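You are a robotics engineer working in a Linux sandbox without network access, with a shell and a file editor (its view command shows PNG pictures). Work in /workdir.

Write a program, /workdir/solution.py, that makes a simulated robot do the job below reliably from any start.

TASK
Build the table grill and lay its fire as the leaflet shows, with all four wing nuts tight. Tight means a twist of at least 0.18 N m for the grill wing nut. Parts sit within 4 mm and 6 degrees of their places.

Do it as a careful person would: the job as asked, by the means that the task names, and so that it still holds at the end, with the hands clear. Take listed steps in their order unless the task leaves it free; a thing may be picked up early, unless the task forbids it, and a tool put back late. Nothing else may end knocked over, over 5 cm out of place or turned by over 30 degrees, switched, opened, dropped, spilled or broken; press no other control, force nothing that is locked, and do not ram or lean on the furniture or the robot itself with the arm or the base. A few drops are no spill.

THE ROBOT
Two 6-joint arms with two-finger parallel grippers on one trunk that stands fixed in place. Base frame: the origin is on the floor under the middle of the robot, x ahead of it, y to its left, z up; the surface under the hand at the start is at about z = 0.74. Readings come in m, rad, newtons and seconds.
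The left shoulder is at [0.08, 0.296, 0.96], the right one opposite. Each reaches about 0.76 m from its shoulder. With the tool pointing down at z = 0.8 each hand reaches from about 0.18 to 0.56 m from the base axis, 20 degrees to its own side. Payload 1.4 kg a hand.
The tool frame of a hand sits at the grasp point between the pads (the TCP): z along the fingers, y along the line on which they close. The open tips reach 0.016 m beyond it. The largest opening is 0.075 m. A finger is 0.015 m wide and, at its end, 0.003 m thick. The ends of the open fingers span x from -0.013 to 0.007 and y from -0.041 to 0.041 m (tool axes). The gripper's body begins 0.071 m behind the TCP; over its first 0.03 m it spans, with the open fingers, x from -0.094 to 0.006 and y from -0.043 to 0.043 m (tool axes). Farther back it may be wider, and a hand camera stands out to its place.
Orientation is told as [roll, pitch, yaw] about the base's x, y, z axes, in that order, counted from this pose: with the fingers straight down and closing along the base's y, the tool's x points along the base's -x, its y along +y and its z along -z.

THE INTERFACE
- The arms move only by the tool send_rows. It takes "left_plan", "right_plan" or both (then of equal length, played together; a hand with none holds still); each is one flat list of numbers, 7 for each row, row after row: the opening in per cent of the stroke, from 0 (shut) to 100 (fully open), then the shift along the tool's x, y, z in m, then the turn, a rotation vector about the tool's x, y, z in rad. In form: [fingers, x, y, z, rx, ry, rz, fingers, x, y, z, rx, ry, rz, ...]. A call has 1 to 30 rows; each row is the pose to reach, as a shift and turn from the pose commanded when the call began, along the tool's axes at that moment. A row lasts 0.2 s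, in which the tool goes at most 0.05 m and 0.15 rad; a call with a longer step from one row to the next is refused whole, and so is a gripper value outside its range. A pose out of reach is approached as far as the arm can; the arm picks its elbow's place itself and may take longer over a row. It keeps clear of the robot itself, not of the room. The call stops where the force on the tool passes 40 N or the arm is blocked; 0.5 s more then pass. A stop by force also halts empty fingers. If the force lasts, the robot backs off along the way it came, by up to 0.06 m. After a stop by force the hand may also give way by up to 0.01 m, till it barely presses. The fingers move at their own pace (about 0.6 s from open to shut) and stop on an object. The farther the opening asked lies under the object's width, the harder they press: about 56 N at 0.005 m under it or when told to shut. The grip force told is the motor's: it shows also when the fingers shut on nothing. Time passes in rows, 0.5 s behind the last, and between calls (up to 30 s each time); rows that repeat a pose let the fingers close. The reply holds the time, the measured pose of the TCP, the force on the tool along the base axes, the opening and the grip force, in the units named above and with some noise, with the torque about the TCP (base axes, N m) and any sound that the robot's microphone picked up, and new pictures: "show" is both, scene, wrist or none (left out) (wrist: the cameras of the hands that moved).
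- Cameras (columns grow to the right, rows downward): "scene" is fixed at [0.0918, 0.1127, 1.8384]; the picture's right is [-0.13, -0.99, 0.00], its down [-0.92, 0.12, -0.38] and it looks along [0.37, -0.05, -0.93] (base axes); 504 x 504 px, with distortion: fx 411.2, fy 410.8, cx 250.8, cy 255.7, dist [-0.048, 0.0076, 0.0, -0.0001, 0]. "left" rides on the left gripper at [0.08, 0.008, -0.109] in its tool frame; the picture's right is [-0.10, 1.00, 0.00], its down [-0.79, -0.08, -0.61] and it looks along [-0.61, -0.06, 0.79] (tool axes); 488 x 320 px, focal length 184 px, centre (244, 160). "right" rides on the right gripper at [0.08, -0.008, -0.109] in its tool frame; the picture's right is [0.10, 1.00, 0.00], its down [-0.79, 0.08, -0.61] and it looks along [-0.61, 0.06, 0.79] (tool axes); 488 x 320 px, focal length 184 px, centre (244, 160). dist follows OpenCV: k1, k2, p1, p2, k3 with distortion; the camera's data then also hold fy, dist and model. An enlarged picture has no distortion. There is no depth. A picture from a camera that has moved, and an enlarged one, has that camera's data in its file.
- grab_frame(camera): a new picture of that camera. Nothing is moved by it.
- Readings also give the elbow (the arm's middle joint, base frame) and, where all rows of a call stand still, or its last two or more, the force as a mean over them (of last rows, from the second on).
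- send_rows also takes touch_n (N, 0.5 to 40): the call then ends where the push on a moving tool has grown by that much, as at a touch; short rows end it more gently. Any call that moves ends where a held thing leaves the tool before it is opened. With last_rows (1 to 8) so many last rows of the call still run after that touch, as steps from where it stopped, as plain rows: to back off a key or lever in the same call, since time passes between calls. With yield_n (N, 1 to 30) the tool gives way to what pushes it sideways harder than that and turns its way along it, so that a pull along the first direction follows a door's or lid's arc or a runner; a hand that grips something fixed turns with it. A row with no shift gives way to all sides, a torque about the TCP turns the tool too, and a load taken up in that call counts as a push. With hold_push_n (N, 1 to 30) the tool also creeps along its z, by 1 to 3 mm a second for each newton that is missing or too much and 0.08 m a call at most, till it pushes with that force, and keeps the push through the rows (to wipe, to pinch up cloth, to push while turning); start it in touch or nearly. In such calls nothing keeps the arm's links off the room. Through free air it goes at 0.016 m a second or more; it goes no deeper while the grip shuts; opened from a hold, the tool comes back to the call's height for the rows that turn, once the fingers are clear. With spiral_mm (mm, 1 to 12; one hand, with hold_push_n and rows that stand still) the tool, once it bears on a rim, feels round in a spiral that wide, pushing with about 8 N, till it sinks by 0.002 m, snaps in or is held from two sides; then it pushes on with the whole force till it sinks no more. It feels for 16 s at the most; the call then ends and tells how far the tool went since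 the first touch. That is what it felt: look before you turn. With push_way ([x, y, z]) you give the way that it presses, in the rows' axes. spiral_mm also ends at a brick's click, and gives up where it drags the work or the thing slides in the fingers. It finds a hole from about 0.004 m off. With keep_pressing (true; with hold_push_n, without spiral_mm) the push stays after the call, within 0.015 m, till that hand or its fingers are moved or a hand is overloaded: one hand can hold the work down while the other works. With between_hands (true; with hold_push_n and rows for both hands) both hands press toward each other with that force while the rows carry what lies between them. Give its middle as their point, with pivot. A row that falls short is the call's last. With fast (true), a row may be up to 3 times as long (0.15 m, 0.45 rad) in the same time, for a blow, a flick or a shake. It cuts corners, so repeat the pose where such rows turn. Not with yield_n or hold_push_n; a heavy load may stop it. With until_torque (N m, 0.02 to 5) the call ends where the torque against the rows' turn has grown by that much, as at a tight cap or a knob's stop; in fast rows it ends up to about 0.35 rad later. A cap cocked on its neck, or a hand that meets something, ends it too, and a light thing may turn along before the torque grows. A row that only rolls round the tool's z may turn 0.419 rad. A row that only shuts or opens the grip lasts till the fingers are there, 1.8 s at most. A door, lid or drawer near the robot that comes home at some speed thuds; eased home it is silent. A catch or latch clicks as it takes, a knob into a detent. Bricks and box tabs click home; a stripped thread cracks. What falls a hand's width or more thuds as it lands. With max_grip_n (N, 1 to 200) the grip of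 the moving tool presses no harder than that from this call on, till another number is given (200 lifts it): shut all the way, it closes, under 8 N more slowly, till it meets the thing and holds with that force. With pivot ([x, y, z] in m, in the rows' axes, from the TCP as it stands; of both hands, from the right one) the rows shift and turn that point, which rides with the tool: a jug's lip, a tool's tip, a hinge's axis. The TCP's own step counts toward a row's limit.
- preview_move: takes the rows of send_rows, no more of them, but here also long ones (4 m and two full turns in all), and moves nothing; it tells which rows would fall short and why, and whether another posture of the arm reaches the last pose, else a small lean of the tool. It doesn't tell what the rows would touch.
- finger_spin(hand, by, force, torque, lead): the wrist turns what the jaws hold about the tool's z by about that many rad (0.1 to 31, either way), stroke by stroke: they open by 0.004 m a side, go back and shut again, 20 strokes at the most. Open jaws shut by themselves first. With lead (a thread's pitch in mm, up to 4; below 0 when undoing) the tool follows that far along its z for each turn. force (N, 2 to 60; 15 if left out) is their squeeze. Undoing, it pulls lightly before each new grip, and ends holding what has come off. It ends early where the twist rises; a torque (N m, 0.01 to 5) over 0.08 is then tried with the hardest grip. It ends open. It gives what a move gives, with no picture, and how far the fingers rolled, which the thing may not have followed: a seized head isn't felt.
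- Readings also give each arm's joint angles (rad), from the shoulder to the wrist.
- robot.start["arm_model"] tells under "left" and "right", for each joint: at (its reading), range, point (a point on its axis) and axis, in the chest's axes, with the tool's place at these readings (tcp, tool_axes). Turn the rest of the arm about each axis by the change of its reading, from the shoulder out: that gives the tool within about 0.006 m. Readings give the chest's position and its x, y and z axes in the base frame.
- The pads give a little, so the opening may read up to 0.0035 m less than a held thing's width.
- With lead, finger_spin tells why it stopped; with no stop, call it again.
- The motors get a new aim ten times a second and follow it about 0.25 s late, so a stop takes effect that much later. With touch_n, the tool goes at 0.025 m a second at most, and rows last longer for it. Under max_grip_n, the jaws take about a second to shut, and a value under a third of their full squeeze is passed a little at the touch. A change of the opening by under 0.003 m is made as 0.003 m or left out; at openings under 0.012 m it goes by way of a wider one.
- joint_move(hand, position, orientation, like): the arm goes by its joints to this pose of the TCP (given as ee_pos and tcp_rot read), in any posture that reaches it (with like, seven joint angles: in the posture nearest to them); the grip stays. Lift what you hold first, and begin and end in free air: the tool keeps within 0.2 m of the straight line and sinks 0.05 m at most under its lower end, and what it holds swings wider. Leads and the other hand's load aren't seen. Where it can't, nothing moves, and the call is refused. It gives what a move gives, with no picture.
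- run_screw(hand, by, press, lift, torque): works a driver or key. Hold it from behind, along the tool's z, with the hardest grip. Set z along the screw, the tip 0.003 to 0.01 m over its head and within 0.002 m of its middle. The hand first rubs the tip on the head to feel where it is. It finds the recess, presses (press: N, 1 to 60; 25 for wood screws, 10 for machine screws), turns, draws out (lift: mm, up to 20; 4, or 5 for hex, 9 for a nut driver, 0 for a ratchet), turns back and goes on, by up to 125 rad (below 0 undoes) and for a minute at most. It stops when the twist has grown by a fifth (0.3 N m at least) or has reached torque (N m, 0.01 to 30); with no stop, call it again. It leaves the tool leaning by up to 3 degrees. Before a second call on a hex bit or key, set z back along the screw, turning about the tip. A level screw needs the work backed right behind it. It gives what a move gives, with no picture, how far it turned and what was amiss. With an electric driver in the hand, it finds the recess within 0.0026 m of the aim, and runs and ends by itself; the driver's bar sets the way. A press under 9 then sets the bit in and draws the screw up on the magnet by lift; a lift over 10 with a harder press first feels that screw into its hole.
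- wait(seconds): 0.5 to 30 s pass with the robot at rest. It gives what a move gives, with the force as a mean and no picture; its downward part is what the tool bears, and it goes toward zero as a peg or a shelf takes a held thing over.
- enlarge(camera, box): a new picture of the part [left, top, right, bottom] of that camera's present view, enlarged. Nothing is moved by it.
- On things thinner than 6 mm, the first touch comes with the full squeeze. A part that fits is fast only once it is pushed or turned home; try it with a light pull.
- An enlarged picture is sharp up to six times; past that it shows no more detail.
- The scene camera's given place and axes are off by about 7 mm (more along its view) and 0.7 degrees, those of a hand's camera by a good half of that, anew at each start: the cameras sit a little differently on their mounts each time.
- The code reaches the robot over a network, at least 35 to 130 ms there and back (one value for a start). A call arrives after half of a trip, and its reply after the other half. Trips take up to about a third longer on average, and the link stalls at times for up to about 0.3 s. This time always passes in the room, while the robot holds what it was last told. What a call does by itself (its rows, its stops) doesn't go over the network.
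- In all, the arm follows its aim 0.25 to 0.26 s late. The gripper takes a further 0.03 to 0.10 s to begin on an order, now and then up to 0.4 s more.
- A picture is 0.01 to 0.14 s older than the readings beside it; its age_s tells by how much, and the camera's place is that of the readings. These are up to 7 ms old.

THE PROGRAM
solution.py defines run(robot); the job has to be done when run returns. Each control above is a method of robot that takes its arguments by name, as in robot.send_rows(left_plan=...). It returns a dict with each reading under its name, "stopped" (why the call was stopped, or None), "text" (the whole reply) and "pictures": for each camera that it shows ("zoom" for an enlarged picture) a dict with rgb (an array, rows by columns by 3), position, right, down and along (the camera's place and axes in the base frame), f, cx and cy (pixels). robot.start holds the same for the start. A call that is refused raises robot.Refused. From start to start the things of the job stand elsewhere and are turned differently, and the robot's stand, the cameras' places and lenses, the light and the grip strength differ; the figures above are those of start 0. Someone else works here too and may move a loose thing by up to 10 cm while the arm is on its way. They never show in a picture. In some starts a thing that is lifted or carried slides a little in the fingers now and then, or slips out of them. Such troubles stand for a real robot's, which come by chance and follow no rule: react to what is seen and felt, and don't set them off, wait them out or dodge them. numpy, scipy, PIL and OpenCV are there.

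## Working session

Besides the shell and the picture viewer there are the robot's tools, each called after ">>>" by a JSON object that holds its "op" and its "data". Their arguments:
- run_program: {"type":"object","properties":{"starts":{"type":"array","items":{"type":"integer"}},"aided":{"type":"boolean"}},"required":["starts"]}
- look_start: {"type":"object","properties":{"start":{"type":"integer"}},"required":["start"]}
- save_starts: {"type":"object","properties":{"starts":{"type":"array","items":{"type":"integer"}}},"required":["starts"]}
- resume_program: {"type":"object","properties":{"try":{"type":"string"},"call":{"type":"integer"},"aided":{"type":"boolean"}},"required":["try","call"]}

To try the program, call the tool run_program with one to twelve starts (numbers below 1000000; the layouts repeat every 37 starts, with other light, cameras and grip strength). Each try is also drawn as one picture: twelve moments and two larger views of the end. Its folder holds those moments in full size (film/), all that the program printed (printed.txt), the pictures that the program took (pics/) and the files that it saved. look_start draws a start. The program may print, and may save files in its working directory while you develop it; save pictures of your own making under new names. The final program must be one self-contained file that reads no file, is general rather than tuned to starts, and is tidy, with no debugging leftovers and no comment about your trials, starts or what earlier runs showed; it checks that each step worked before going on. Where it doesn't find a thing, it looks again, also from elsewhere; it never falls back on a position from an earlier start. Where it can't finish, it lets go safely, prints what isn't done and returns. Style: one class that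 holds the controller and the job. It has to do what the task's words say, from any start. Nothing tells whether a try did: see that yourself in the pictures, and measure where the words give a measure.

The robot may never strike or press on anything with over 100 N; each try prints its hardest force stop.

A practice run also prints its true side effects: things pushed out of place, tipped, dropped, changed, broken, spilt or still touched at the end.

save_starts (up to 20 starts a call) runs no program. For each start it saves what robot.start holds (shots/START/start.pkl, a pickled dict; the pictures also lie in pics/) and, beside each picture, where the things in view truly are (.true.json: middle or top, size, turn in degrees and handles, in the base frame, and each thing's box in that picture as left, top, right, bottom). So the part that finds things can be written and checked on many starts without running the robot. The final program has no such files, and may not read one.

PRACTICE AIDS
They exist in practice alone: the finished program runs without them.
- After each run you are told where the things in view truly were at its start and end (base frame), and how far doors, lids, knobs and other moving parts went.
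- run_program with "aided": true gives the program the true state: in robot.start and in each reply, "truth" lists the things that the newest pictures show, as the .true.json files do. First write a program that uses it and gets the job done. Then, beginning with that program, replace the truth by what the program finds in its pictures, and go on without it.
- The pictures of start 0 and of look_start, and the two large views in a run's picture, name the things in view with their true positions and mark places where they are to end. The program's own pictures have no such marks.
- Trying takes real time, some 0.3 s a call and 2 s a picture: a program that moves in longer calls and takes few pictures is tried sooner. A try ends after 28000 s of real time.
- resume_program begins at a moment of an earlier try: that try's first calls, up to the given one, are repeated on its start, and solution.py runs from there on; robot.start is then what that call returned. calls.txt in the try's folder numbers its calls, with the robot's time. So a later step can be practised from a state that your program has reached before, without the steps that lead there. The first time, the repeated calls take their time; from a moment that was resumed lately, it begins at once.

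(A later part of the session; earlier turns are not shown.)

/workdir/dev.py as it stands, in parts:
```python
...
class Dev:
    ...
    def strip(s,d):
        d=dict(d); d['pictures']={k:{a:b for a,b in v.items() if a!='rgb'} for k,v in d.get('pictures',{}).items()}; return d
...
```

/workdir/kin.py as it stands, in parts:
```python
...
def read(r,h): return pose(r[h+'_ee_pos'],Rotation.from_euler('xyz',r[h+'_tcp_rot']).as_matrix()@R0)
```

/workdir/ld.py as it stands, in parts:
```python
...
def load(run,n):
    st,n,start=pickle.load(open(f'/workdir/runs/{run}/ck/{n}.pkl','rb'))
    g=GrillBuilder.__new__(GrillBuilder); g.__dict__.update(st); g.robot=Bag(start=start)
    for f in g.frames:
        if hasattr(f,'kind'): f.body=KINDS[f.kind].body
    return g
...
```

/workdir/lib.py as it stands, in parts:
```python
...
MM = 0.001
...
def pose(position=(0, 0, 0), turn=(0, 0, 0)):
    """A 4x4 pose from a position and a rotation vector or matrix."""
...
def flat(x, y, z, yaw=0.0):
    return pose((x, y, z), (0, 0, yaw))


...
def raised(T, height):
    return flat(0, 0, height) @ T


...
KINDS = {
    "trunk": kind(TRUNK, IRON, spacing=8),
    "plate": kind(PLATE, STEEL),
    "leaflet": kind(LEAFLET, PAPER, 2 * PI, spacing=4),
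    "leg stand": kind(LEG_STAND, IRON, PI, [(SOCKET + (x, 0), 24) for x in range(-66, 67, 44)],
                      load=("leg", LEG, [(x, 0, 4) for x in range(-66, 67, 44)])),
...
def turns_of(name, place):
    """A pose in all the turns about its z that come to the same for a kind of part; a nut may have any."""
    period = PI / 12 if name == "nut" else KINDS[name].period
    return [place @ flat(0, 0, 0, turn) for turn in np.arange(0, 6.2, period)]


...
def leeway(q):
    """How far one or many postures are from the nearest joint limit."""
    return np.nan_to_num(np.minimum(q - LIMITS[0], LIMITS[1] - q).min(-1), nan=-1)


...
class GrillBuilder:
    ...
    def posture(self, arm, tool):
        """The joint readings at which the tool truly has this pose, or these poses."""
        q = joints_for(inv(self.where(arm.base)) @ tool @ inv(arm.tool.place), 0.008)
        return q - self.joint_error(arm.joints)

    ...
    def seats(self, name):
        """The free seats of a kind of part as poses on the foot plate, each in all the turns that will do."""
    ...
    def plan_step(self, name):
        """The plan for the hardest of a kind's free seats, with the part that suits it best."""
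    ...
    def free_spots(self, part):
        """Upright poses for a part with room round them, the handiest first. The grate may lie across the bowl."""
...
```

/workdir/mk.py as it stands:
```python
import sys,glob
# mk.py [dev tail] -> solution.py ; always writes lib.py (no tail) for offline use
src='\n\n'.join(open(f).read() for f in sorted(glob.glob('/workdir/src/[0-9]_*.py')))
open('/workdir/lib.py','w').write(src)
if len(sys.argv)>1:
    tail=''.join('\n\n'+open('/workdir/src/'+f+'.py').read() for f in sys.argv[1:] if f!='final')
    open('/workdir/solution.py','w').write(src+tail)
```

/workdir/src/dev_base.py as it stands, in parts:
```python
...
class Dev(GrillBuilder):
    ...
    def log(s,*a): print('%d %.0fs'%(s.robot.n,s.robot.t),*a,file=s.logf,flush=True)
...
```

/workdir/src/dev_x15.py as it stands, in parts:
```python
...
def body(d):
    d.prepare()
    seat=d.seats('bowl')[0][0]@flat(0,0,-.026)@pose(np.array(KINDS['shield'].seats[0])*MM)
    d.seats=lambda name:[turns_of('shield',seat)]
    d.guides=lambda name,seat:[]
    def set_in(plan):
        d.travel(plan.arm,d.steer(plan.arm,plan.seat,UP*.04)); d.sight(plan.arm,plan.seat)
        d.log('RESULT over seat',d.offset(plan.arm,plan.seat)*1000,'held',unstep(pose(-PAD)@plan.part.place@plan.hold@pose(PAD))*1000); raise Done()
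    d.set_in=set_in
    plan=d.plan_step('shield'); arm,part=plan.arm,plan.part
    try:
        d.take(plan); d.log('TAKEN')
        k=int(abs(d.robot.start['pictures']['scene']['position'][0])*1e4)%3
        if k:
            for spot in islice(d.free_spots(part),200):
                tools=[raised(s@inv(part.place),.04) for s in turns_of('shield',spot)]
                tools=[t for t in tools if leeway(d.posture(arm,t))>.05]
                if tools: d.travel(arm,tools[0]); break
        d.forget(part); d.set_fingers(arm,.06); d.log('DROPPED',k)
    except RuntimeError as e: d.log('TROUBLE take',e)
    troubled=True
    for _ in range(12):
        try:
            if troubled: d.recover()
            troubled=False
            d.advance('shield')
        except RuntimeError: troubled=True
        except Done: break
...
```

```bash
cd /workdir && tail -22 runs/062_start43/log.txt | cut -c1-150 | grep -v '\^' ; python3 - <<'EOF'
s=open('/workdir/src/dev_x15.py').read()
s=s.replace("""    seat=d.seats('bowl')[0][0]@flat(0,0,-.026)@pose(np.array(KINDS['shield'].seats[0])*MM)
""","""    seat=max(turns_of('plate',np.eye(4)),key=lambda T:(d.plate.place@T)[0,1])@pose(np.array(KINDS['shield'].seats[0])*MM)
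""")
open('/workdir/src/dev_x15.py','w').write(s)
EOF
cat > t73.py <<'EOF'
from ld import *
import os
for run in sorted(r for r in os.listdir('runs') if r.startswith('062')):
    L=[l for l in open(f'runs/{run}/log.txt') if 'CHECKPOINT prepared' in l]
    d=load(run,int(L[0].split()[0]))
    seat=max(turns_of('plate',np.eye(4)),key=lambda T:(d.plate.place@T)[0,1])@pose(np.array(KINDS['shield'].seats[0])*MM)
    d.seats=lambda name:[turns_of('shield',seat)]
    d.guides=lambda name,seat:[]
    plan=d.plan_step('shield'); arm,part=plan.arm,plan.part; ok=0
    for spot in islice(d.free_spots(part),200):
        tools=[raised(s@plan.hold,.04) for s in turns_of('shield',spot)]
        if [t for t in tools if leeway(d.posture(arm,t))>.05]: ok=spot[:2,3]*1000; break
    print(run,arm.name,'%.1f'%plan.cost,ok,L[0].split('prepared')[1].strip())
EOF
timeout 300 python3 t73.py
```

```text
71 100s Traceback (most recent call last):
  File "solution.py", line 2550, in dev_run
    try: body(d)
  File "solution.py", line 2564, in body
    seat=d.seats('bowl')[0][0]@flat(0,0,-.026)@pose(np.array(KINDS['shield'].seats[0])*MM)
  File "solution.py", line 1564, in seats
    spots = [back if self.shield_cost(back) < self.shield_cost(front) + 4 else front]
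  File "solution.py", line 1658, in shield_cost
    goal = self.goal("bowl", seat) @ pose(np.subtract(KINDS["shield"].seats[0], KINDS["bowl"].seats[0]) * MM)
  File "solution.py", line 1576, in goal
    guides, shift = self.guides(name, seat), np.eye(4)
  File "solution.py", line 1571, in guides
    return [leg for leg in self.all("leg") if norm((leg.seat - seat)[:2, 3]) < reach]
TypeError: unsupported operand type(s) for -: 'NoneType' and 'float'

71 100s == CHECKPOINT end real 103 cpu 18
062_start17 left 13.6 [360.   0.] {} real 151 cpu 21
062_start25 left 1.8 [380. 280.] {} real 158 cpu 23
062_start29 right 5.2 [320.   0.] {} real 107 cpu 19
062_start31 right 0.1 [440.   0.] {} real 160 cpu 25
062_start33 left 0.7 [280.   0.] {} real 112 cpu 19
062_start38 left 1.3 [260. 300.] {} real 216 cpu 34
062_start43 right 17.3 [400.   0.] {} real 103 cpu 18
062_start45 right 20.3 [340.   0.] {} real 121 cpu 18
062_start54 left 16.9 [340.   0.] {} real 128 cpu 23
062_start58 left 6.5 [280.  40.] {'nut': 1} real 165 cpu 22
```

```bash
cd /workdir && python3 mk.py dev_base dev_show dev_x15 && python3 -c "import solution"
```

```text
(no output)
```

>>> {"op": "run_program", "data": {"starts": [43,45,54,38,17,25,29,31]}}

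```text
start 43: the program ran to its end; ended at 419 s after 263 calls; force stops 1, the hardest at 45 N; side effects: none; picture: runs/063_start43/film.png
truly, at the start (base frame, m): grill foot plate middle [0.509, 0.073, 0.752], turned -89.0 degrees; ash pan middle [0.483, 0.395, 0.748], turned -172.0 degrees; grill leg middle [0.635, 0.231, 0.789], turned -90.0 degrees; grill leg middle [0.635, 0.187, 0.789], turned -90.0 degrees; grill leg middle [0.635, 0.143, 0.789], turned -90.0 degrees; grill leg middle [0.635, 0.099, 0.789], turned -90.0 degrees; fire bowl middle [0.714, 0.438, 0.762], turned 20.0 degrees; grill handle middle [0.413, 0.226, 0.747], turned -89.0 degrees; grill handle middle [0.374, 0.04, 0.747], turned 0.0 degrees; charcoal grate middle [0.596, -0.209, 0.747], turned 86.0 degrees; charcoal log middle [0.361, -0.347, 0.754], turned -94.0 degrees; charcoal log middle [0.669, -0.333, 0.754], turned 112.0 degrees; charcoal log middle [0.339, -0.252, 0.754], turned -31.0 degrees; wood-wool firelighter middle [0.521, -0.364, 0.755], turned -179.0 degrees; wood-wool firelighter middle [0.327, -0.016, 0.755], turned 34.0 degrees; cooking rack middle [0.458, -0.202, 0.759], turned -97.0 degrees
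truly, at the end (base frame, m): grill foot plate middle [0.509, 0.073, 0.752], turned -89.0 degrees; ash pan middle [0.483, 0.395, 0.748], turned -172.0 degrees; grill leg middle [0.635, 0.231, 0.789], turned -90.0 degrees; grill leg middle [0.635, 0.187, 0.789], turned -90.0 degrees; grill leg middle [0.635, 0.143, 0.789], turned -90.0 degrees; grill leg middle [0.635, 0.099, 0.789], turned -90.0 degrees; fire bowl middle [0.714, 0.438, 0.762], turned 20.0 degrees; grill handle middle [0.413, 0.226, 0.747], turned -89.0 degrees; grill handle middle [0.374, 0.04, 0.747], turned 0.0 degrees; charcoal grate middle [0.579, -0.203, 0.747], turned 86.0 degrees; charcoal log middle [0.361, -0.347, 0.754], turned -94.0 degrees; charcoal log middle [0.669, -0.333, 0.754], turned 112.0 degrees; charcoal log middle [0.339, -0.252, 0.754], turned -31.0 degrees; wood-wool firelighter middle [0.521, -0.364, 0.755], turned -179.0 degrees; wood-wool firelighter middle [0.327, -0.016, 0.755], turned 34.0 degrees; cooking rack middle [0.458, -0.202, 0.759], turned -97.0 degrees
TimeoutError: too many troubles

start 45: the program ran to its end; ended at 188 s after 143 calls; force stops 0; side effects: tb shield is still touched; picture: runs/063_start45/film.png
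truly, at the start (base frame, m): grill foot plate middle [0.491, 0.065, 0.752], turned -98.0 degrees; ash pan middle [0.378, 0.516, 0.748], turned -111.0 degrees; grill leg middle [0.635, 0.181, 0.789], turned -90.0 degrees; grill leg middle [0.635, 0.137, 0.789], turned -90.0 degrees; grill leg middle [0.635, 0.093, 0.789], turned -90.0 degrees; grill leg middle [0.635, 0.049, 0.789], turned -90.0 degrees; fire bowl middle [0.547, 0.343, 0.762], turned -94.0 degrees; grill handle middle [0.326, -0.107, 0.747], turned 9.0 degrees; grill handle middle [0.464, -0.118, 0.747], turned 94.0 degrees; charcoal grate middle [0.657, -0.25, 0.747], turned -117.0 degrees; charcoal log middle [0.335, -0.415, 0.754], turned 76.0 degrees; charcoal log middle [0.578, -0.393, 0.754], turned -43.0 degrees; charcoal log middle [0.411, -0.411, 0.754], turned -172.0 degrees; wood-wool firelighter middle [0.321, -0.31, 0.755], turned 145.0 degrees; wood-wool firelighter middle [0.496, -0.368, 0.755], turned 125.0 degrees; cooking rack middle [0.418, -0.252, 0.759], turned 92.0 degrees
truly, at the end (base frame, m): grill foot plate middle [0.491, 0.065, 0.752], turned -98.0 degrees; ash pan middle [0.378, 0.516, 0.748], turned -111.0 degrees; grill leg middle [0.635, 0.181, 0.789], turned -90.0 degrees; grill leg middle [0.635, 0.137, 0.789], turned -90.0 degrees; grill leg middle [0.635, 0.093, 0.789], turned -90.0 degrees; grill leg middle [0.635, 0.049, 0.789], turned -90.0 degrees; fire bowl middle [0.547, 0.343, 0.762], turned -94.0 degrees; grill handle middle [0.326, -0.107, 0.747], turned 9.0 degrees; grill handle middle [0.464, -0.118, 0.747], turned 94.0 degrees; charcoal grate middle [0.657, -0.25, 0.747], turned -117.0 degrees; charcoal log middle [0.335, -0.415, 0.754],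 turned 76.0 degrees; charcoal log middle [0.578, -0.393, 0.754], turned -43.0 degrees; charcoal log middle [0.411, -0.411, 0.754], turned -172.0 degrees; wood-wool firelighter middle [0.321, -0.31, 0.755], turned 145.0 degrees; wood-wool firelighter middle [0.496, -0.368, 0.755], turned 125.0 degrees; cooking rack middle [0.418, -0.252, 0.759], turned 92.0 degrees

start 54: the program ran to its end; ended at 125 s after 118 calls; force stops 0; side effects: none; picture: runs/063_start54/film.png
truly, at the start (base frame, m): grill foot plate middle [0.493, 0.18, 0.752], turned -96.0 degrees; ash pan middle [0.465, 0.609, 0.748], turned -82.0 degrees; grill leg middle [0.635, 0.331, 0.789], turned -90.0 degrees; grill leg middle [0.635, 0.287, 0.789], turned -90.0 degrees; grill leg middle [0.635, 0.243, 0.789], turned -90.0 degrees; grill leg middle [0.635, 0.199, 0.789], turned -90.0 degrees; fire bowl middle [0.753, 0.56, 0.762], turned 51.0 degrees; grill handle middle [0.418, 0.359, 0.747], turned -112.0 degrees; grill handle middle [0.347, 0.166, 0.747], turned -24.0 degrees; charcoal grate middle [0.79, -0.172, 0.747], turned -80.0 degrees; charcoal log middle [0.5, -0.353, 0.754], turned 32.0 degrees; charcoal log middle [0.42, -0.199, 0.754], turned -26.0 degrees; charcoal log middle [0.521, -0.207, 0.754], turned -174.0 degrees; wood-wool firelighter middle [0.498, -0.275, 0.755], turned 8.0 degrees; wood-wool firelighter middle [0.35, 0.067, 0.755], turned 180.0 degrees; cooking rack middle [0.527, -0.057, 0.759], turned 73.0 degrees
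truly, at the end (base frame, m): grill foot plate middle [0.493, 0.18, 0.752], turned -96.0 degrees; ash pan middle [0.465, 0.609, 0.748], turned -82.0 degrees; grill leg middle [0.635, 0.331, 0.789], turned -90.0 degrees; grill leg middle [0.635, 0.287, 0.789], turned -90.0 degrees; grill leg middle [0.635, 0.243, 0.789], turned -90.0 degrees; grill leg middle [0.635, 0.199, 0.789], turned -90.0 degrees; fire bowl middle [0.753, 0.56, 0.762], turned 51.0 degrees; grill handle middle [0.418, 0.359, 0.747], turned -112.0 degrees; grill handle middle [0.347, 0.166, 0.747], turned -24.0 degrees; charcoal grate middle [0.79, -0.172, 0.747], turned -80.0 degrees; charcoal log middle [0.5, -0.353, 0.754], turned 32.0 degrees; charcoal log middle [0.42, -0.199, 0.754], turned -26.0 degrees; charcoal log middle [0.521, -0.207, 0.754], turned -174.0 degrees; wood-wool firelighter middle [0.498, -0.275, 0.755], turned 8.0 degrees; wood-wool firelighter middle [0.35, 0.067, 0.755], turned 180.0 degrees; cooking rack middle [0.527, -0.057, 0.759], turned 73.0 degrees
' object has no attribute 'arm'

start 38: the program ran to its end; ended at 365 s after 316 calls; force stops 0; side effects: tb shield is still touched; picture: runs/063_start38/film.png
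truly, at the start (base frame, m): grill foot plate middle [0.4, 0.121, 0.752], turned -93.0 degrees; ash pan middle [0.297, 0.546, 0.748], turned -108.0 degrees; grill leg middle [0.535, 0.281, 0.789], turned -90.0 degrees; grill leg middle [0.535, 0.237, 0.789], turned -90.0 degrees; grill leg middle [0.535, 0.193, 0.789], turned -90.0 degrees; grill leg middle [0.535, 0.149, 0.789], turned -90.0 degrees; fire bowl middle [0.529, 0.493, 0.762], turned 64.0 degrees; grill handle middle [0.273, 0.197, 0.747], turned -15.0 degrees; grill handle middle [0.237, 0.009, 0.747], turned -13.0 degrees; charcoal grate middle [0.524, -0.173, 0.747], turned 168.0 degrees; charcoal log middle [0.21, -0.299, 0.754], turned 27.0 degrees; charcoal log middle [0.293, -0.278, 0.754], turned 97.0 degrees; charcoal log middle [0.61, -0.303, 0.754], turned -61.0 degrees; wood-wool firelighter middle [0.267, -0.126, 0.755], turned -56.0 degrees; wood-wool firelighter middle [0.291, -0.003, 0.755], turned -77.0 degrees; cooking rack middle [0.356, -0.12, 0.759], turned -98.0 degrees
truly, at the end (base frame, m): grill foot plate middle [0.4, 0.121, 0.752], turned -93.0 degrees; ash pan middle [0.297, 0.546, 0.748], turned -108.0 degrees; grill leg middle [0.535, 0.281, 0.789], turned -90.0 degrees; grill leg middle [0.535, 0.237, 0.789], turned -90.0 degrees; grill leg middle [0.535, 0.193, 0.789], turned -90.0 degrees; grill leg middle [0.535, 0.149, 0.789], turned -90.0 degrees; fire bowl middle [0.529, 0.493, 0.762], turned 64.0 degrees; grill handle middle [0.276, 0.196, 0.747], turned -16.0 degrees; grill handle middle [0.237, 0.009, 0.747], turned -13.0 degrees; charcoal grate middle [0.524, -0.173, 0.747], turned 168.0 degrees; charcoal log middle [0.21, -0.299, 0.754], turned 27.0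 degrees; charcoal log middle [0.293, -0.278, 0.754], turned 97.0 degrees; charcoal log middle [0.61, -0.303, 0.754], turned -61.0 degrees; wood-wool firelighter middle [0.267, -0.126, 0.755], turned -56.0 degrees; wood-wool firelighter middle [0.291, -0.003, 0.755], turned -77.0 degrees; cooking rack middle [0.356, -0.12, 0.759], turned -98.0 degrees

start 17: the program ran to its end; ended at 451 s after 294 calls; force stops 0; side effects: tb shield is still touched; picture: runs/063_start17/film.png
truly, at the start (base frame, m): grill foot plate middle [0.493, 0.18, 0.752], turned -96.0 degrees; ash pan middle [0.465, 0.609, 0.748], turned -82.0 degrees; grill leg middle [0.635, 0.331, 0.789], turned -90.0 degrees; grill leg middle [0.635, 0.287, 0.789], turned -90.0 degrees; grill leg middle [0.635, 0.243, 0.789], turned -90.0 degrees; grill leg middle [0.635, 0.199, 0.789], turned -90.0 degrees; fire bowl middle [0.753, 0.56, 0.762], turned 51.0 degrees; grill handle middle [0.418, 0.359, 0.747], turned -112.0 degrees; grill handle middle [0.347, 0.166, 0.747], turned -24.0 degrees; charcoal grate middle [0.79, -0.172, 0.747], turned -80.0 degrees; charcoal log middle [0.5, -0.353, 0.754], turned 32.0 degrees; charcoal log middle [0.42, -0.199, 0.754], turned -26.0 degrees; charcoal log middle [0.521, -0.207, 0.754], turned -174.0 degrees; wood-wool firelighter middle [0.498, -0.275, 0.755], turned 8.0 degrees; wood-wool firelighter middle [0.35, 0.067, 0.755], turned 180.0 degrees; cooking rack middle [0.527, -0.057, 0.759], turned 73.0 degrees
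truly, at the end (base frame, m): grill foot plate middle [0.493, 0.18, 0.752], turned -96.0 degrees; ash pan middle [0.465, 0.609, 0.748], turned -82.0 degrees; grill leg middle [0.635, 0.331, 0.789], turned -90.0 degrees; grill leg middle [0.635, 0.287, 0.789], turned -90.0 degrees; grill leg middle [0.635, 0.243, 0.789], turned -90.0 degrees; grill leg middle [0.635, 0.199, 0.789], turned -90.0 degrees; fire bowl middle [0.753, 0.56, 0.762], turned 51.0 degrees; grill handle middle [0.418, 0.359, 0.747], turned -112.0 degrees; grill handle middle [0.347, 0.166, 0.747], turned -24.0 degrees; charcoal grate middle [0.79, -0.172, 0.747], turned -80.0 degrees; charcoal log middle [0.5, -0.353, 0.754], turned 32.0 degrees; charcoal log middle [0.42, -0.199, 0.754], turned -26.0 degrees; charcoal log middle [0.521, -0.207, 0.754], turned -174.0 degrees; wood-wool firelighter middle [0.498, -0.275, 0.755], turned 8.0 degrees; wood-wool firelighter middle [0.35, 0.067, 0.755], turned 180.0 degrees; cooking rack middle [0.527, -0.057, 0.759], turned 73.0 degrees

start 25: the program ran to its end; ended at 2603 s after 2361 calls; force stops 0; side effects: none; picture: runs/063_start25/film.png
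truly, at the start (base frame, m): grill foot plate middle [0.404, 0.117, 0.752], turned -84.0 degrees; ash pan middle [0.328, 0.431, 0.748], turned -111.0 degrees; grill leg middle [0.535, 0.281, 0.789], turned -90.0 degrees; grill leg middle [0.535, 0.237, 0.789], turned -90.0 degrees; grill leg middle [0.535, 0.193, 0.789], turned -90.0 degrees; grill leg middle [0.535, 0.149, 0.789], turned -90.0 degrees; fire bowl middle [0.533, 0.473, 0.762], turned -79.0 degrees; grill handle middle [0.243, 0.22, 0.747], turned 3.0 degrees; grill handle middle [0.23, 0.028, 0.747], turned 177.0 degrees; charcoal grate middle [0.531, -0.184, 0.747], turned 143.0 degrees; charcoal log middle [0.27, -0.266, 0.754], turned -45.0 degrees; charcoal log middle [0.208, -0.095, 0.754], turned 97.0 degrees; charcoal log middle [0.714, -0.24, 0.754], turned -62.0 degrees; wood-wool firelighter middle [0.411, -0.102, 0.755], turned 156.0 degrees; wood-wool firelighter middle [0.412, -0.233, 0.755], turned 67.0 degrees; cooking rack middle [0.323, -0.12, 0.759], turned -81.0 degrees
truly, at the end (base frame, m): grill foot plate middle [0.404, 0.117, 0.752], turned -84.0 degrees; ash pan middle [0.328, 0.431, 0.748], turned -111.0 degrees; grill leg middle [0.535, 0.281, 0.789], turned -90.0 degrees; grill leg middle [0.535, 0.237, 0.789], turned -90.0 degrees; grill leg middle [0.535, 0.193, 0.789], turned -90.0 degrees; grill leg middle [0.535, 0.149, 0.789], turned -90.0 degrees; fire bowl middle [0.533, 0.473, 0.762], turned -79.0 degrees; grill handle middle [0.243, 0.22, 0.747], turned 3.0 degrees; grill handle middle [0.23, 0.028, 0.747], turned 177.0 degrees; charcoal grate middle [0.531, -0.184, 0.747], turned 143.0 degrees; charcoal log middle [0.27, -0.266, 0.754], turned -45.0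 degrees; charcoal log middle [0.208, -0.095, 0.754], turned 97.0 degrees; charcoal log middle [0.714, -0.24, 0.754], turned -62.0 degrees; wood-wool firelighter middle [0.411, -0.102, 0.755], turned 156.0 degrees; wood-wool firelighter middle [0.412, -0.233, 0.755], turned 67.0 degrees; cooking rack middle [0.323, -0.12, 0.759], turned -81.0 degrees
TimeoutError: too many troubles

start 29: the program ran to its end; ended at 377 s after 288 calls; force stops 0; side effects: tb shield is still touched; picture: runs/063_start29/film.png
truly, at the start (base frame, m): grill foot plate middle [0.418, 0.099, 0.752], turned -73.0 degrees; ash pan middle [0.353, 0.404, 0.748], turned -46.0 degrees; grill leg middle [0.585, 0.231, 0.789], turned -90.0 degrees; grill leg middle [0.585, 0.187, 0.789], turned -90.0 degrees; grill leg middle [0.585, 0.143, 0.789], turned -90.0 degrees; grill leg middle [0.585, 0.099, 0.789], turned -90.0 degrees; fire bowl middle [0.599, 0.389, 0.762], turned 82.0 degrees; grill handle middle [0.27, 0.157, 0.747], turned 176.0 degrees; grill handle middle [0.574, -0.191, 0.747], turned -152.0 degrees; charcoal grate middle [0.562, -0.415, 0.747], turned 62.0 degrees; charcoal log middle [0.28, -0.309, 0.754], turned 70.0 degrees; charcoal log middle [0.313, -0.198, 0.754], turned -168.0 degrees; charcoal log middle [0.368, -0.315, 0.754], turned 132.0 degrees; wood-wool firelighter middle [0.272, -0.053, 0.755], turned -96.0 degrees; wood-wool firelighter middle [0.312, -0.12, 0.755], turned 167.0 degrees; cooking rack middle [0.413, -0.182, 0.759], turned -96.0 degrees
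truly, at the end (base frame, m): grill foot plate middle [0.418, 0.099, 0.752], turned -73.0 degrees; ash pan middle [0.353, 0.404, 0.748], turned -46.0 degrees; grill leg middle [0.585, 0.231, 0.789], turned -90.0 degrees; grill leg middle [0.585, 0.187, 0.789], turned -90.0 degrees; grill leg middle [0.585, 0.143, 0.789], turned -90.0 degrees; grill leg middle [0.585, 0.099, 0.789], turned -90.0 degrees; fire bowl middle [0.599, 0.389, 0.762], turned 82.0 degrees; grill handle middle [0.27, 0.157, 0.747], turned 176.0 degrees; grill handle middle [0.574, -0.191, 0.747], turned -152.0 degrees; charcoal grate middle [0.562, -0.415, 0.747], turned 62.0 degrees; charcoal log middle [0.28, -0.309, 0.754], turned 70.0 degrees; charcoal log middle [0.313, -0.198, 0.754], turned -168.0 degrees; charcoal log middle [0.368, -0.315, 0.754], turned 132.0 degrees; wood-wool firelighter middle [0.225, -0.011, 0.055], turned 129.0 degrees; wood-wool firelighter middle [0.312, -0.12, 0.755], turned 167.0 degrees; cooking rack middle [0.413, -0.182, 0.759], turned -96.0 degrees

start 31: the program ran to its end; ended at 289 s after 224 calls; force stops 0; side effects: tb shield is still touched; picture: runs/063_start31/film.png
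truly, at the start (base frame, m): grill foot plate middle [0.328, -0.022, 0.752], turned -89.0 degrees; ash pan middle [0.271, 0.453, 0.748], turned 163.0 degrees; grill leg middle [0.485, 0.131, 0.789], turned -90.0 degrees; grill leg middle [0.485, 0.087, 0.789], turned -90.0 degrees; grill leg middle [0.485, 0.043, 0.789], turned -90.0 degrees; grill leg middle [0.485, -0.001, 0.789], turned -90.0 degrees; fire bowl middle [0.483, 0.296, 0.762], turned -83.0 degrees; grill handle middle [0.187, 0.067, 0.747], turned -175.0 degrees; grill handle middle [0.195, -0.087, 0.747], turned -153.0 degrees; charcoal grate middle [0.448, -0.305, 0.747], turned -82.0 degrees; charcoal log middle [0.333, -0.436, 0.754], turned 23.0 degrees; charcoal log middle [0.556, -0.29, 0.754], turned -3.0 degrees; charcoal log middle [0.21, -0.459, 0.754], turned -179.0 degrees; wood-wool firelighter middle [0.189, -0.266, 0.755], turned -77.0 degrees; wood-wool firelighter middle [0.411, -0.523, 0.755], turned -141.0 degrees; cooking rack middle [0.319, -0.3, 0.759], turned -95.0 degrees
truly, at the end (base frame, m): grill foot plate middle [0.328, -0.022, 0.752], turned -89.0 degrees; ash pan middle [0.271, 0.453, 0.748], turned 163.0 degrees; grill leg middle [0.485, 0.131, 0.789], turned -90.0 degrees; grill leg middle [0.485, 0.087, 0.789], turned -90.0 degrees; grill leg middle [0.485, 0.043, 0.789], turned -90.0 degrees; grill leg middle [0.485, -0.001, 0.789], turned -90.0 degrees; fire bowl middle [0.483, 0.296, 0.762], turned -83.0 degrees; grill handle middle [0.187, 0.067, 0.747], turned -175.0 degrees; grill handle middle [0.195, -0.087, 0.747], turned -153.0 degrees; charcoal grate middle [0.448, -0.305, 0.747], turned -82.0 degrees; charcoal log middle [0.333, -0.436,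 0.754], turned 23.0 degrees; charcoal log middle [0.556, -0.29, 0.754], turned -3.0 degrees; charcoal log middle [0.21, -0.459, 0.754], turned -179.0 degrees; wood-wool firelighter middle [0.189, -0.266, 0.755], turned -77.0 degrees; wood-wool firelighter middle [0.411, -0.523, 0.755], turned -141.0 degrees; cooking rack middle [0.319, -0.3, 0.759], turned -95.0 degrees
solution.py:2533: RuntimeWarning: invalid value encountered in arccos
  s.log('DRAG',plan.part.name,plan.arm.name,a[:2,3]*1000,'by',plan.shift[:2]*1000,'at',apply(plan.take,(0.0015,0,.016))*1000,'lean %.0f p %.0f'%(np.degrees(np.arccos(-T[2,2])),plan.press))
```

```bash
cd /workdir; for r in 43 45 54 38 17 29 31; do echo "=== $r"; grep -v -E '   see |forced|anchor|CHECKPOINT|nudge' runs/063_start$r/log.txt | sed -n '/PLAN\|Traceback/,$p' | cut -c1-190 | head -32; done
```

```text
=== 43
77 104s PLAN shield 35 right cost 17.2 seat [ 0. 52.] pad [-24.   0.  75.] tilt -45 yaws -90 -89 23 23 lean -0.18 from [632.8  -5.4]
115 147s TROUBLE take the shield sticks in its stand
116 148s RELAY to [400.   0. 740.] 90 up 1.00
117 151s    STOP stopped in row 6 (right hand): the force on the tool passed its limit at 45 N (the readings are from after the stop); the commanded pose is now the measured one
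117 151s TROUBLE in recover RuntimeError('the right arm was stopped on its way: stopped in row 6 (right hand): the force on the tool passed its limit at 45 N (the readings are from after the
119 153s RELAY to [400.   0. 740.] 90 up 1.00
120 156s FORGET shield 35 [521.8   6.5 792.7]
120 156s TROUBLE in recover RuntimeError('the shield slipped out of the fingers') ['put_aside', 'set_down', 'set_down', 'travel', 'drive', 'send', 'send', 'call']
123 160s   scan [521.8   6.5]
130 171s ADOPT shield [ 618.6 -169.9  757.2] up [ 18.6 -97.  -15.5] askew
130 171s PLAN shield 36 right cost 2.4 seat table pad [14.3 -6.2 49. ] tilt -2 yaws 96 96 71 71 lean 0.00 from [ 621.6 -169.3]
135 191s FORGET shield 36 [ 621.6 -169.3  755.2]
135 191s TROUBLE shield RuntimeError('the shield is not where it was') ['shift_on', 'mount', 'take', 'take', 'approach']
137 194s   scan [ 621.6 -169.3]
143 199s ADOPT shield [ 563.9 -204.8  777.4] up [ -3.9 -88.4 -46.5] askew
143 199s DRAG shield 37 right [ 559.6 -201.5] by [-30.6 -73.9] at [24.7 -4.4 11. ] lean 11 p 0
146 212s FORGET shield 37 [ 559.6 -201.5  771.8]
146 212s   dragged []
146 212s TROUBLE shield RuntimeError('the shield is not where it was') ['shift_on', 'drag', 'drag', 'approach']
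148 215s   scan [ 559.6 -201.5]
154 218s ADOPT shield [ 523.2 -204.7  771.4] up [  1.2 -98.3 -18.6] askew
154 218s DRAG shield 38 right [ 523.3 -204.5] by [-80.   0.] at [-6.1 -3.9 87.4] lean 11 p 1
158 235s FORGET shield 38 [ 523.3 -204.5  771.1]
158 235s   dragged []
158 235s TROUBLE shield RuntimeError('the shield is not where it was') ['shift_on', 'drag', 'drag', 'approach']
160 237s   scan [ 523.3 -204.5]
166 242s ADOPT shield [ 554.6 -204.   782.4] up [  6.3 -86.3 -50.1] askew
166 242s DRAG shield 39 right [ 554.6 -203.9] by [-56.6 -56.6] at [26.4 -5.8 11.5] lean 6 p 1
170 257s FORGET shield 39 [ 554.6 -203.9  782.4]
170 257s   dragged []
170 257s TROUBLE shield RuntimeError('the shield is not where it was') ['shift_on', 'drag', 'drag', 'approach']
172 260s   scan [ 554.6 -203.9]
=== 45
70 99s PLAN shield 17 right cost 20.3 seat [ -0. -52.] pad [12.  0. 75.] tilt 45 yaws 91 83 23 23 lean 0.27 from [630.9 -49.9]
94 124s   held [-0.1  0.2 -0.8 -1.6 30.1  4.3] w1.9
94 124s TAKEN
96 128s FORGET shield 17 [343.2   3.5 776.8]
97 129s DROPPED 2
99 131s   scan [343.2   3.5]
105 135s ADOPT shield [371.2   5.8 743.4] up [ -6.2 -98.1  18.4] askew
105 135s PLAN shield 34 right cost 0.5 seat table pad [ 5.1 -5.7 49. ] tilt 4 yaws 122 122 75 75 lean 0.00 from [371.3   5.8]
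120 153s   held [  0.8   0.6  -0.2  41.7 -15.2  -6.6] w55.0
143 188s RESULT over seat [ 0.4 12.  36.  85.7  2.2  9.4] held [ -0.5  -0.1  -1.9   2.  -66.4   0.7]
143 188s TROUBLE shield Done() ['shift_on', 'mount', 'set_in']
=== 54
118 124s Traceback (most recent call last):
  File "solution.py", line 2550, in dev_run
    try: body(d)
         ~~~~^^^
  File "solution.py", line 2571, in body
    plan=d.plan_step('shield'); arm,part=plan.arm,plan.part
                                         ^^^^^^^^
AttributeError: 'NoneType' object has no attribute 'arm'

=== 38
114 132s PLAN shield 15 left cost 1.3 seat [ -0. -52.] pad [ 0.  0. 62.] tilt -15 yaws 90 87 23 23 lean 0.00 from [529.2  47.8]
135 153s   held [  2.1   0.2  -0.3  16.3 127.6  12.6] w2.5
135 153s TAKEN
137 159s FORGET shield 15 [265.2 301.6 781.8]
138 160s DROPPED 1
140 163s   scan [265.2 301.6]
146 167s ADOPT shield [278.9 322.6 742. ] up [  -0. -100.   -0.] 
146 167s   scan [720.   42.4]
159 185s   scan [265.2 301.6]
165 191s   scan [720.   42.4]
171 196s   scan [420. 180.]
177 202s   scan [600. 180.]
183 207s   scan [528.6 218.6]
189 210s   scan [278.2 322.8]
195 217s   scan [393.6 124.7]
201 223s   scan [250. 180.]
207 230s   scan [ 600. -100.]
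214 241s   scan [420. 460.]
221 251s   scan [ 420. -100.]
228 260s ADOPT log [ 202.9 -298.7  739.9] up [  0.  -0. 100.] 
234 265s ADOPT log [ 203.7 -299.4  741.7] up [ -0.1  -0.  100. ] 
234 265s PLAN shield 34 left cost 3.2 seat table pad [-23.1  -5.7  49. ] tilt 8 yaws -1 -1 66 66 lean 0.00 from [278.5 321.7]
242 275s FORGET shield 34 [278.5 321.5 741.6]
242 275s TROUBLE shield RuntimeError('the shield is not where it was') ['shift_on', 'mount', 'take', 'take', 'approach']
244 278s   scan [278.5 321.5]
250 282s ADOPT shield [278.3 321.7 745.1] up [  -1.6 -100.     2. ] askew
250 282s PLAN shield 37 left cost 4.0 seat table pad [-0.3 -5.  49. ] tilt 1 yaws -1 -1 66 66 lean 0.00 from [278.4 321.6]
257 294s FORGET shield 37 [278.4 321.5 742.3]
257 294s TROUBLE shield RuntimeError('the shield is not where it was') ['shift_on', 'mount', 'take', 'take', 'approach']
259 297s   scan [278.4 321.5]
265 301s ADOPT shield [282.2 322.5 771.8] up [  5.9 -97.4 -21.7] askew
265 301s PLAN shield 38 left cost 6.5 seat table pad [-23.1  -5.7  49. ] tilt 5 yaws -2 -2 75 75 lean 0.00 from [280.2 321.3]
=== 17
126 142s PLAN shield 17 left cost 13.6 seat [ -0. -52.] pad [-12.   0.  75.] tilt -23 yaws 90 84 23 23 lean 0.27 from [639.4  99.9]
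159 186s TROUBLE take the shield sticks in its stand
160 188s RELAY to [360.   0. 740.] -150 up 1.00
161 191s FORGET shield 17 [654.5 115.8 825.9]
161 191s TROUBLE in recover RuntimeError('the shield slipped out of the fingers') ['put_aside', 'set_down', 'set_down', 'travel', 'drive', 'send', 'send', 'call']
164 196s   scan [654.5 115.8]
170 201s PLAN shield 34 left cost 13.6 seat [ -0. -52.] pad [ 0.  0. 75.] tilt -22 yaws 90 85 23 23 lean 0.27 from [637.1 100.8]
206 252s TROUBLE shield RuntimeError('the shield sticks in its stand') ['shift_on', 'mount', 'take', 'take', 'draw_up']
207 253s RELAY to [360.   0. 740.] -150 up 1.00
216 271s PLAN shield 34 right cost 7.0 seat table pad [20.  0. 62.] tilt 30 yaws 30 30 23 23 lean 0.00 from [383.    0.7]
221 286s FORGET shield 34 [383.    0.7 740. ]
221 286s TROUBLE shield RuntimeError('the shield is not where it was') ['shift_on', 'mount', 'take', 'take', 'approach']
223 289s   scan [383.    0.7]
229 294s ADOPT shield [370.5   3.8 744.5] up [  0.9 -99.3 -11.8] askew
229 294s FORGET shield 35 [370.5   3.8 744.4]
229 294s TROUBLE shield RuntimeError('no grip brings the shield to its place') ['shift_on', 'give_up_on']
231 323s   scan [370.5   3.8]
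237 331s ADOPT shield [370.4   3.6 744.6] up [ -0.6 -99.3 -11.7] askew
237 331s FORGET shield 36 [370.4   3.7 744.3]
237 331s TROUBLE shield RuntimeError('no grip brings the shield to its place') ['shift_on', 'give_up_on']
239 360s   scan [370.4   3.7]
250 380s ADOPT shield [369.6   4.4 741.4] up [   0. -100.   -0.] 
250 380s PLAN shield 38 right cost 6.7 seat table pad [-23.1  -5.7  49. ] tilt 7 yaws 30 30 66 66 lean 0.00 from [369.6   4.4]
268 419s   held [ -1.1  -0.    1.8  -2.2 -31.7  -2.1] w55.0
294 451s RESULT over seat [ -1.1  -1.6  38.6  42.2   3.3 -13. ] held [-2.  -0.2 -0.5  2.1 18.6 -3.6]
294 451s TROUBLE shield Done() ['shift_on', 'mount', 'set_in']
=== 29
74 92s PLAN shield 17 right cost 5.2 seat [ 0. 52.] pad [ 0.  0. 62.] tilt -45 yaws -90 -73 23 23 lean 0.00 from [586.3  -8. ]
93 113s   held [ 0.3  0.1  0.7 -0.1 -2.1 -0.5] w2.5
93 113s TAKEN
95 117s FORGET shield 17 [324.5   1.3 780.6]
96 118s DROPPED 2
98 120s   scan [324.5   1.3]
105 131s FORGET lighter 32 [270.3 -49.6 740. ]
105 131s ADOPT shield [323.7   4.6 746.7] up [  0.8 -99.  -14.2] askew
105 131s FORGET shield 34 [323.6   4.6 743.9]
105 131s TROUBLE shield RuntimeError('no grip brings the shield to its place') ['shift_on', 'give_up_on']
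107 159s   scan [323.6   4.6]
113 167s ADOPT shield [323.7   4.5 741.3] up [  -0. -100.    0.] 
113 167s   scan [270.3 -49.6]
130 189s   scan [323.6   4.6]
136 196s   scan [270.3 -49.6]
143 205s   scan [ 250. -100.]
150 216s   scan [ 420. -100.]
156 220s   scan [323.5   4. ]
163 231s   scan [417.3  99.4]
169 236s   scan [ 409.5 -182.7]
176 249s   scan [250. 180.]
183 262s   scan [420. 180.]
189 265s   scan [ 600. -100.]
196 276s   scan [ 250. -360.]
202 282s   scan [ 420. -360.]
208 286s   scan [600. 180.]
215 297s   scan [ 600. -360.]
222 307s   scan [250. 460.]
229 315s   scan [420. 460.]
235 318s   scan [600. 460.]
241 323s PLAN shield 35 right cost 2.1 seat table pad [-0.3 -5.  49. ] tilt 0 yaws -59 -59 66 66 lean 0.00 from [323.2   3.7]
260 344s   held [  0.4   0.6   0.6 -23.8   0.2  -2.9] w55.1
=== 31
125 134s PLAN shield 17 right cost 0.1 seat [ 0. 52.] pad [ 0.  0. 62.] tilt 7 yaws 90 92 23 23 lean 0.00 from [ 483.7 -103.6]
143 154s   held [ 0.6  0.1  0.8 -7.9  4.1 -2.3] w2.2
143 154s TAKEN
145 158s FORGET shield 17 [440.    1.7 782.9]
146 159s DROPPED 2
148 161s   scan [440.    1.7]
155 172s ADOPT shield [441.1 -19.5 740. ] up [ -1.9 -99.   13.8] askew
155 172s DRAG shield 34 left [441.  -20.5] by [-15.3 -37. ] at [ 0.1 -1.5 41.9] lean nan p 4
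168 216s   scan [430.7 -53.7]
175 228s ADOPT shield [440.5 -37.  742.6] up [ -1.  -99.5  10.3] askew
175 228s   dragged [(array([ -0.5, -16.5]), '-0')]
175 228s PLAN shield 35 left cost 0.9 seat table pad [-5.1 -5.7 49. ] tilt 8 yaws -88 -88 66 66 lean 0.00 from [440.5 -37. ]
196 259s   held [ 0.3  0.7 -2.5 -7.3  9.5  6.6] w55.0
224 288s RESULT over seat [-0.2  2.6 43.4 12.7  4.   7.1] held [-0.4  0.  -4.6 -6.7 -2.4  0.1]
224 288s TROUBLE shield Done() ['shift_on', 'mount', 'set_in']
```

```bash
cd /workdir && grep -v -E '   see |forced|anchor|CHECKPOINT|nudge' runs/063_start25/log.txt | sed -n '/PLAN\|Traceback/,$p' | cut -c1-150 | head -20; grep -E 'CHECKPOINT|FORGET|ADOPT' runs/063_start54/log.txt | head; ls runs/063_start25/film
```

```text
133 134s PLAN shield 17 left cost 1.8 seat [ 0. 52.] pad [ 0.  0. 62.] tilt -15 yaws 90 96 23 23 lean 0.00 from [525.6  42.1]
152 151s   held [ 0.8 -0.1 -0.2  3.6  7.   2.8] w2.4
152 151s TAKEN
152 151s FORGET shield 17 [523.5  41.4 783.1]
153 152s DROPPED 0
155 155s   scan [523.5  41.4]
161 160s FORGET shield stand 16 [525.5  42.1 739.9]
161 160s   scan [525.5  42.1]
177 169s   scan [525.5  42.1]
183 176s   scan [600. 180.]
189 180s   scan [ 600. -100.]
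196 191s   scan [420. 180.]
203 202s   scan [ 420. -100.]
210 212s   scan [250. 180.]
217 223s   scan [ 250. -100.]
224 233s   scan [ 600. -360.]
230 237s   scan [ 420. -360.]
236 242s   scan [600. 460.]
243 252s   scan [420. 460.]
249 257s   scan [ 250. -360.]
51 69s FORGET log 24 [ 522.7 -206.3  740. ]
51 69s ADOPT log [ 523.7 -202.4  739.9] up [  0.   0. 100.] 
57 73s FORGET log 25 [ 502.6 -351.4  740. ]
57 73s ADOPT log [ 485.2 -349.5  738.9] up [ -0.  -0. 100.] 
88 101s FORGET handle 21 [344.6 165.5 740. ]
88 101s FORGET nut 26 [321.4 259.6 740. ]
88 101s FORGET nut 27 [313.3 321.4 740. ]
88 101s FORGET lighter 30 [347.6  66.9 740. ]
88 101s ADOPT handle [353.3 190.8 740.2] up [ -0.  -0. 100.] 
88 101s ADOPT nut [323.9 283.5 739.9] up [  0.  -0. 100.] 
00_0s.png
01_70s.png
02_130s.png
03_241s.png
04_380s.png
05_587s.png
06_863s.png
07_1075s.png
08_1334s.png
09_1736s.png
10_2142s.png
11_2603s.png
```

```bash
cd /workdir && cat sv.py ov.py; ls runs/063_start25/o | sed -n '/015[0-9]\|016/p' | tr '\n' ' '; python3 sv.py /tmp/a.png 063_start25:161 063_start45:105 063_start43:130 063_start38:146; python3 ov.py 063_start38 3 242 257 146 && cp /tmp/a.png /tmp/b.png; python3 sv.py /tmp/a.png 063_start25:161 063_start45:105 063_start43:130 063_start38:146
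```

```text
# sv.py out run:n[:x,y,half] ... : the scene (or any) view ending at call n, cropped round a table point
from ld import *
ims=[]
for a in sys.argv[2:]:
    run,n,*b=a.split(':'); n=int(n); z=zooms(run)
    while n not in z: n+=1
    t=tile(run,n); 
    while n+1 in z and tile(run,n+1)['position']==t['position']: n+=1
    ts=[tile(run,n)]
    while n-1 in z and tile(run,n-1)['position']==t['position'] and len(ts)<12: n-=1; ts.insert(0,tile(run,n))
    v=lib.view_of(ts); im=(255*(np.clip(v.rgb,0,255)/255.)**.7).astype(np.uint8)[...,::-1]
    if b:
        x,y,h=map(float,b[0].split(',')); p=apply(inv(v.told),np.array([x,y,760])*MM); u=project(v,p[None])[0]; r=h*MM*v.f/p[2]
        im=cv2.getRectSubPix(np.ascontiguousarray(im),(int(2*r),int(2*r)),tuple(map(float,u)))
    s=480/im.shape[0]; ims.append(cv2.resize(im,(int(im.shape[1]*s),480),interpolation=cv2.INTER_CUBIC))
cv2.imwrite(sys.argv[1],np.hstack(ims))
import cv2,sys,numpy as np
run=sys.argv[1]; cols=int(sys.argv[2]); ims=[]
for n in sys.argv[3:]:
    im=cv2.imread('runs/%s/o/%04d.jpg'%(run,int(n))); s=min(1880/cols/im.shape[1],420/im.shape[0]); im=cv2.resize(im,None,fx=s,fy=s,interpolation=cv2.INTER_AREA)
    c=np.zeros((422,1880//cols+2,3),np.uint8); c[:im.shape[0],:im.shape[1]]=im; cv2.putText(c,n,(4,20),0,.6,(0,255,255),2); ims.append(c)
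ims+=[ims[0]*0]*(-len(ims)%cols)
cv2.imwrite('/tmp/a.png',np.vstack([np.hstack(ims[i:i+cols]) for i in range(0,len(ims),cols)]))
0152.jpg 0161.jpg 0167.jpg 
```

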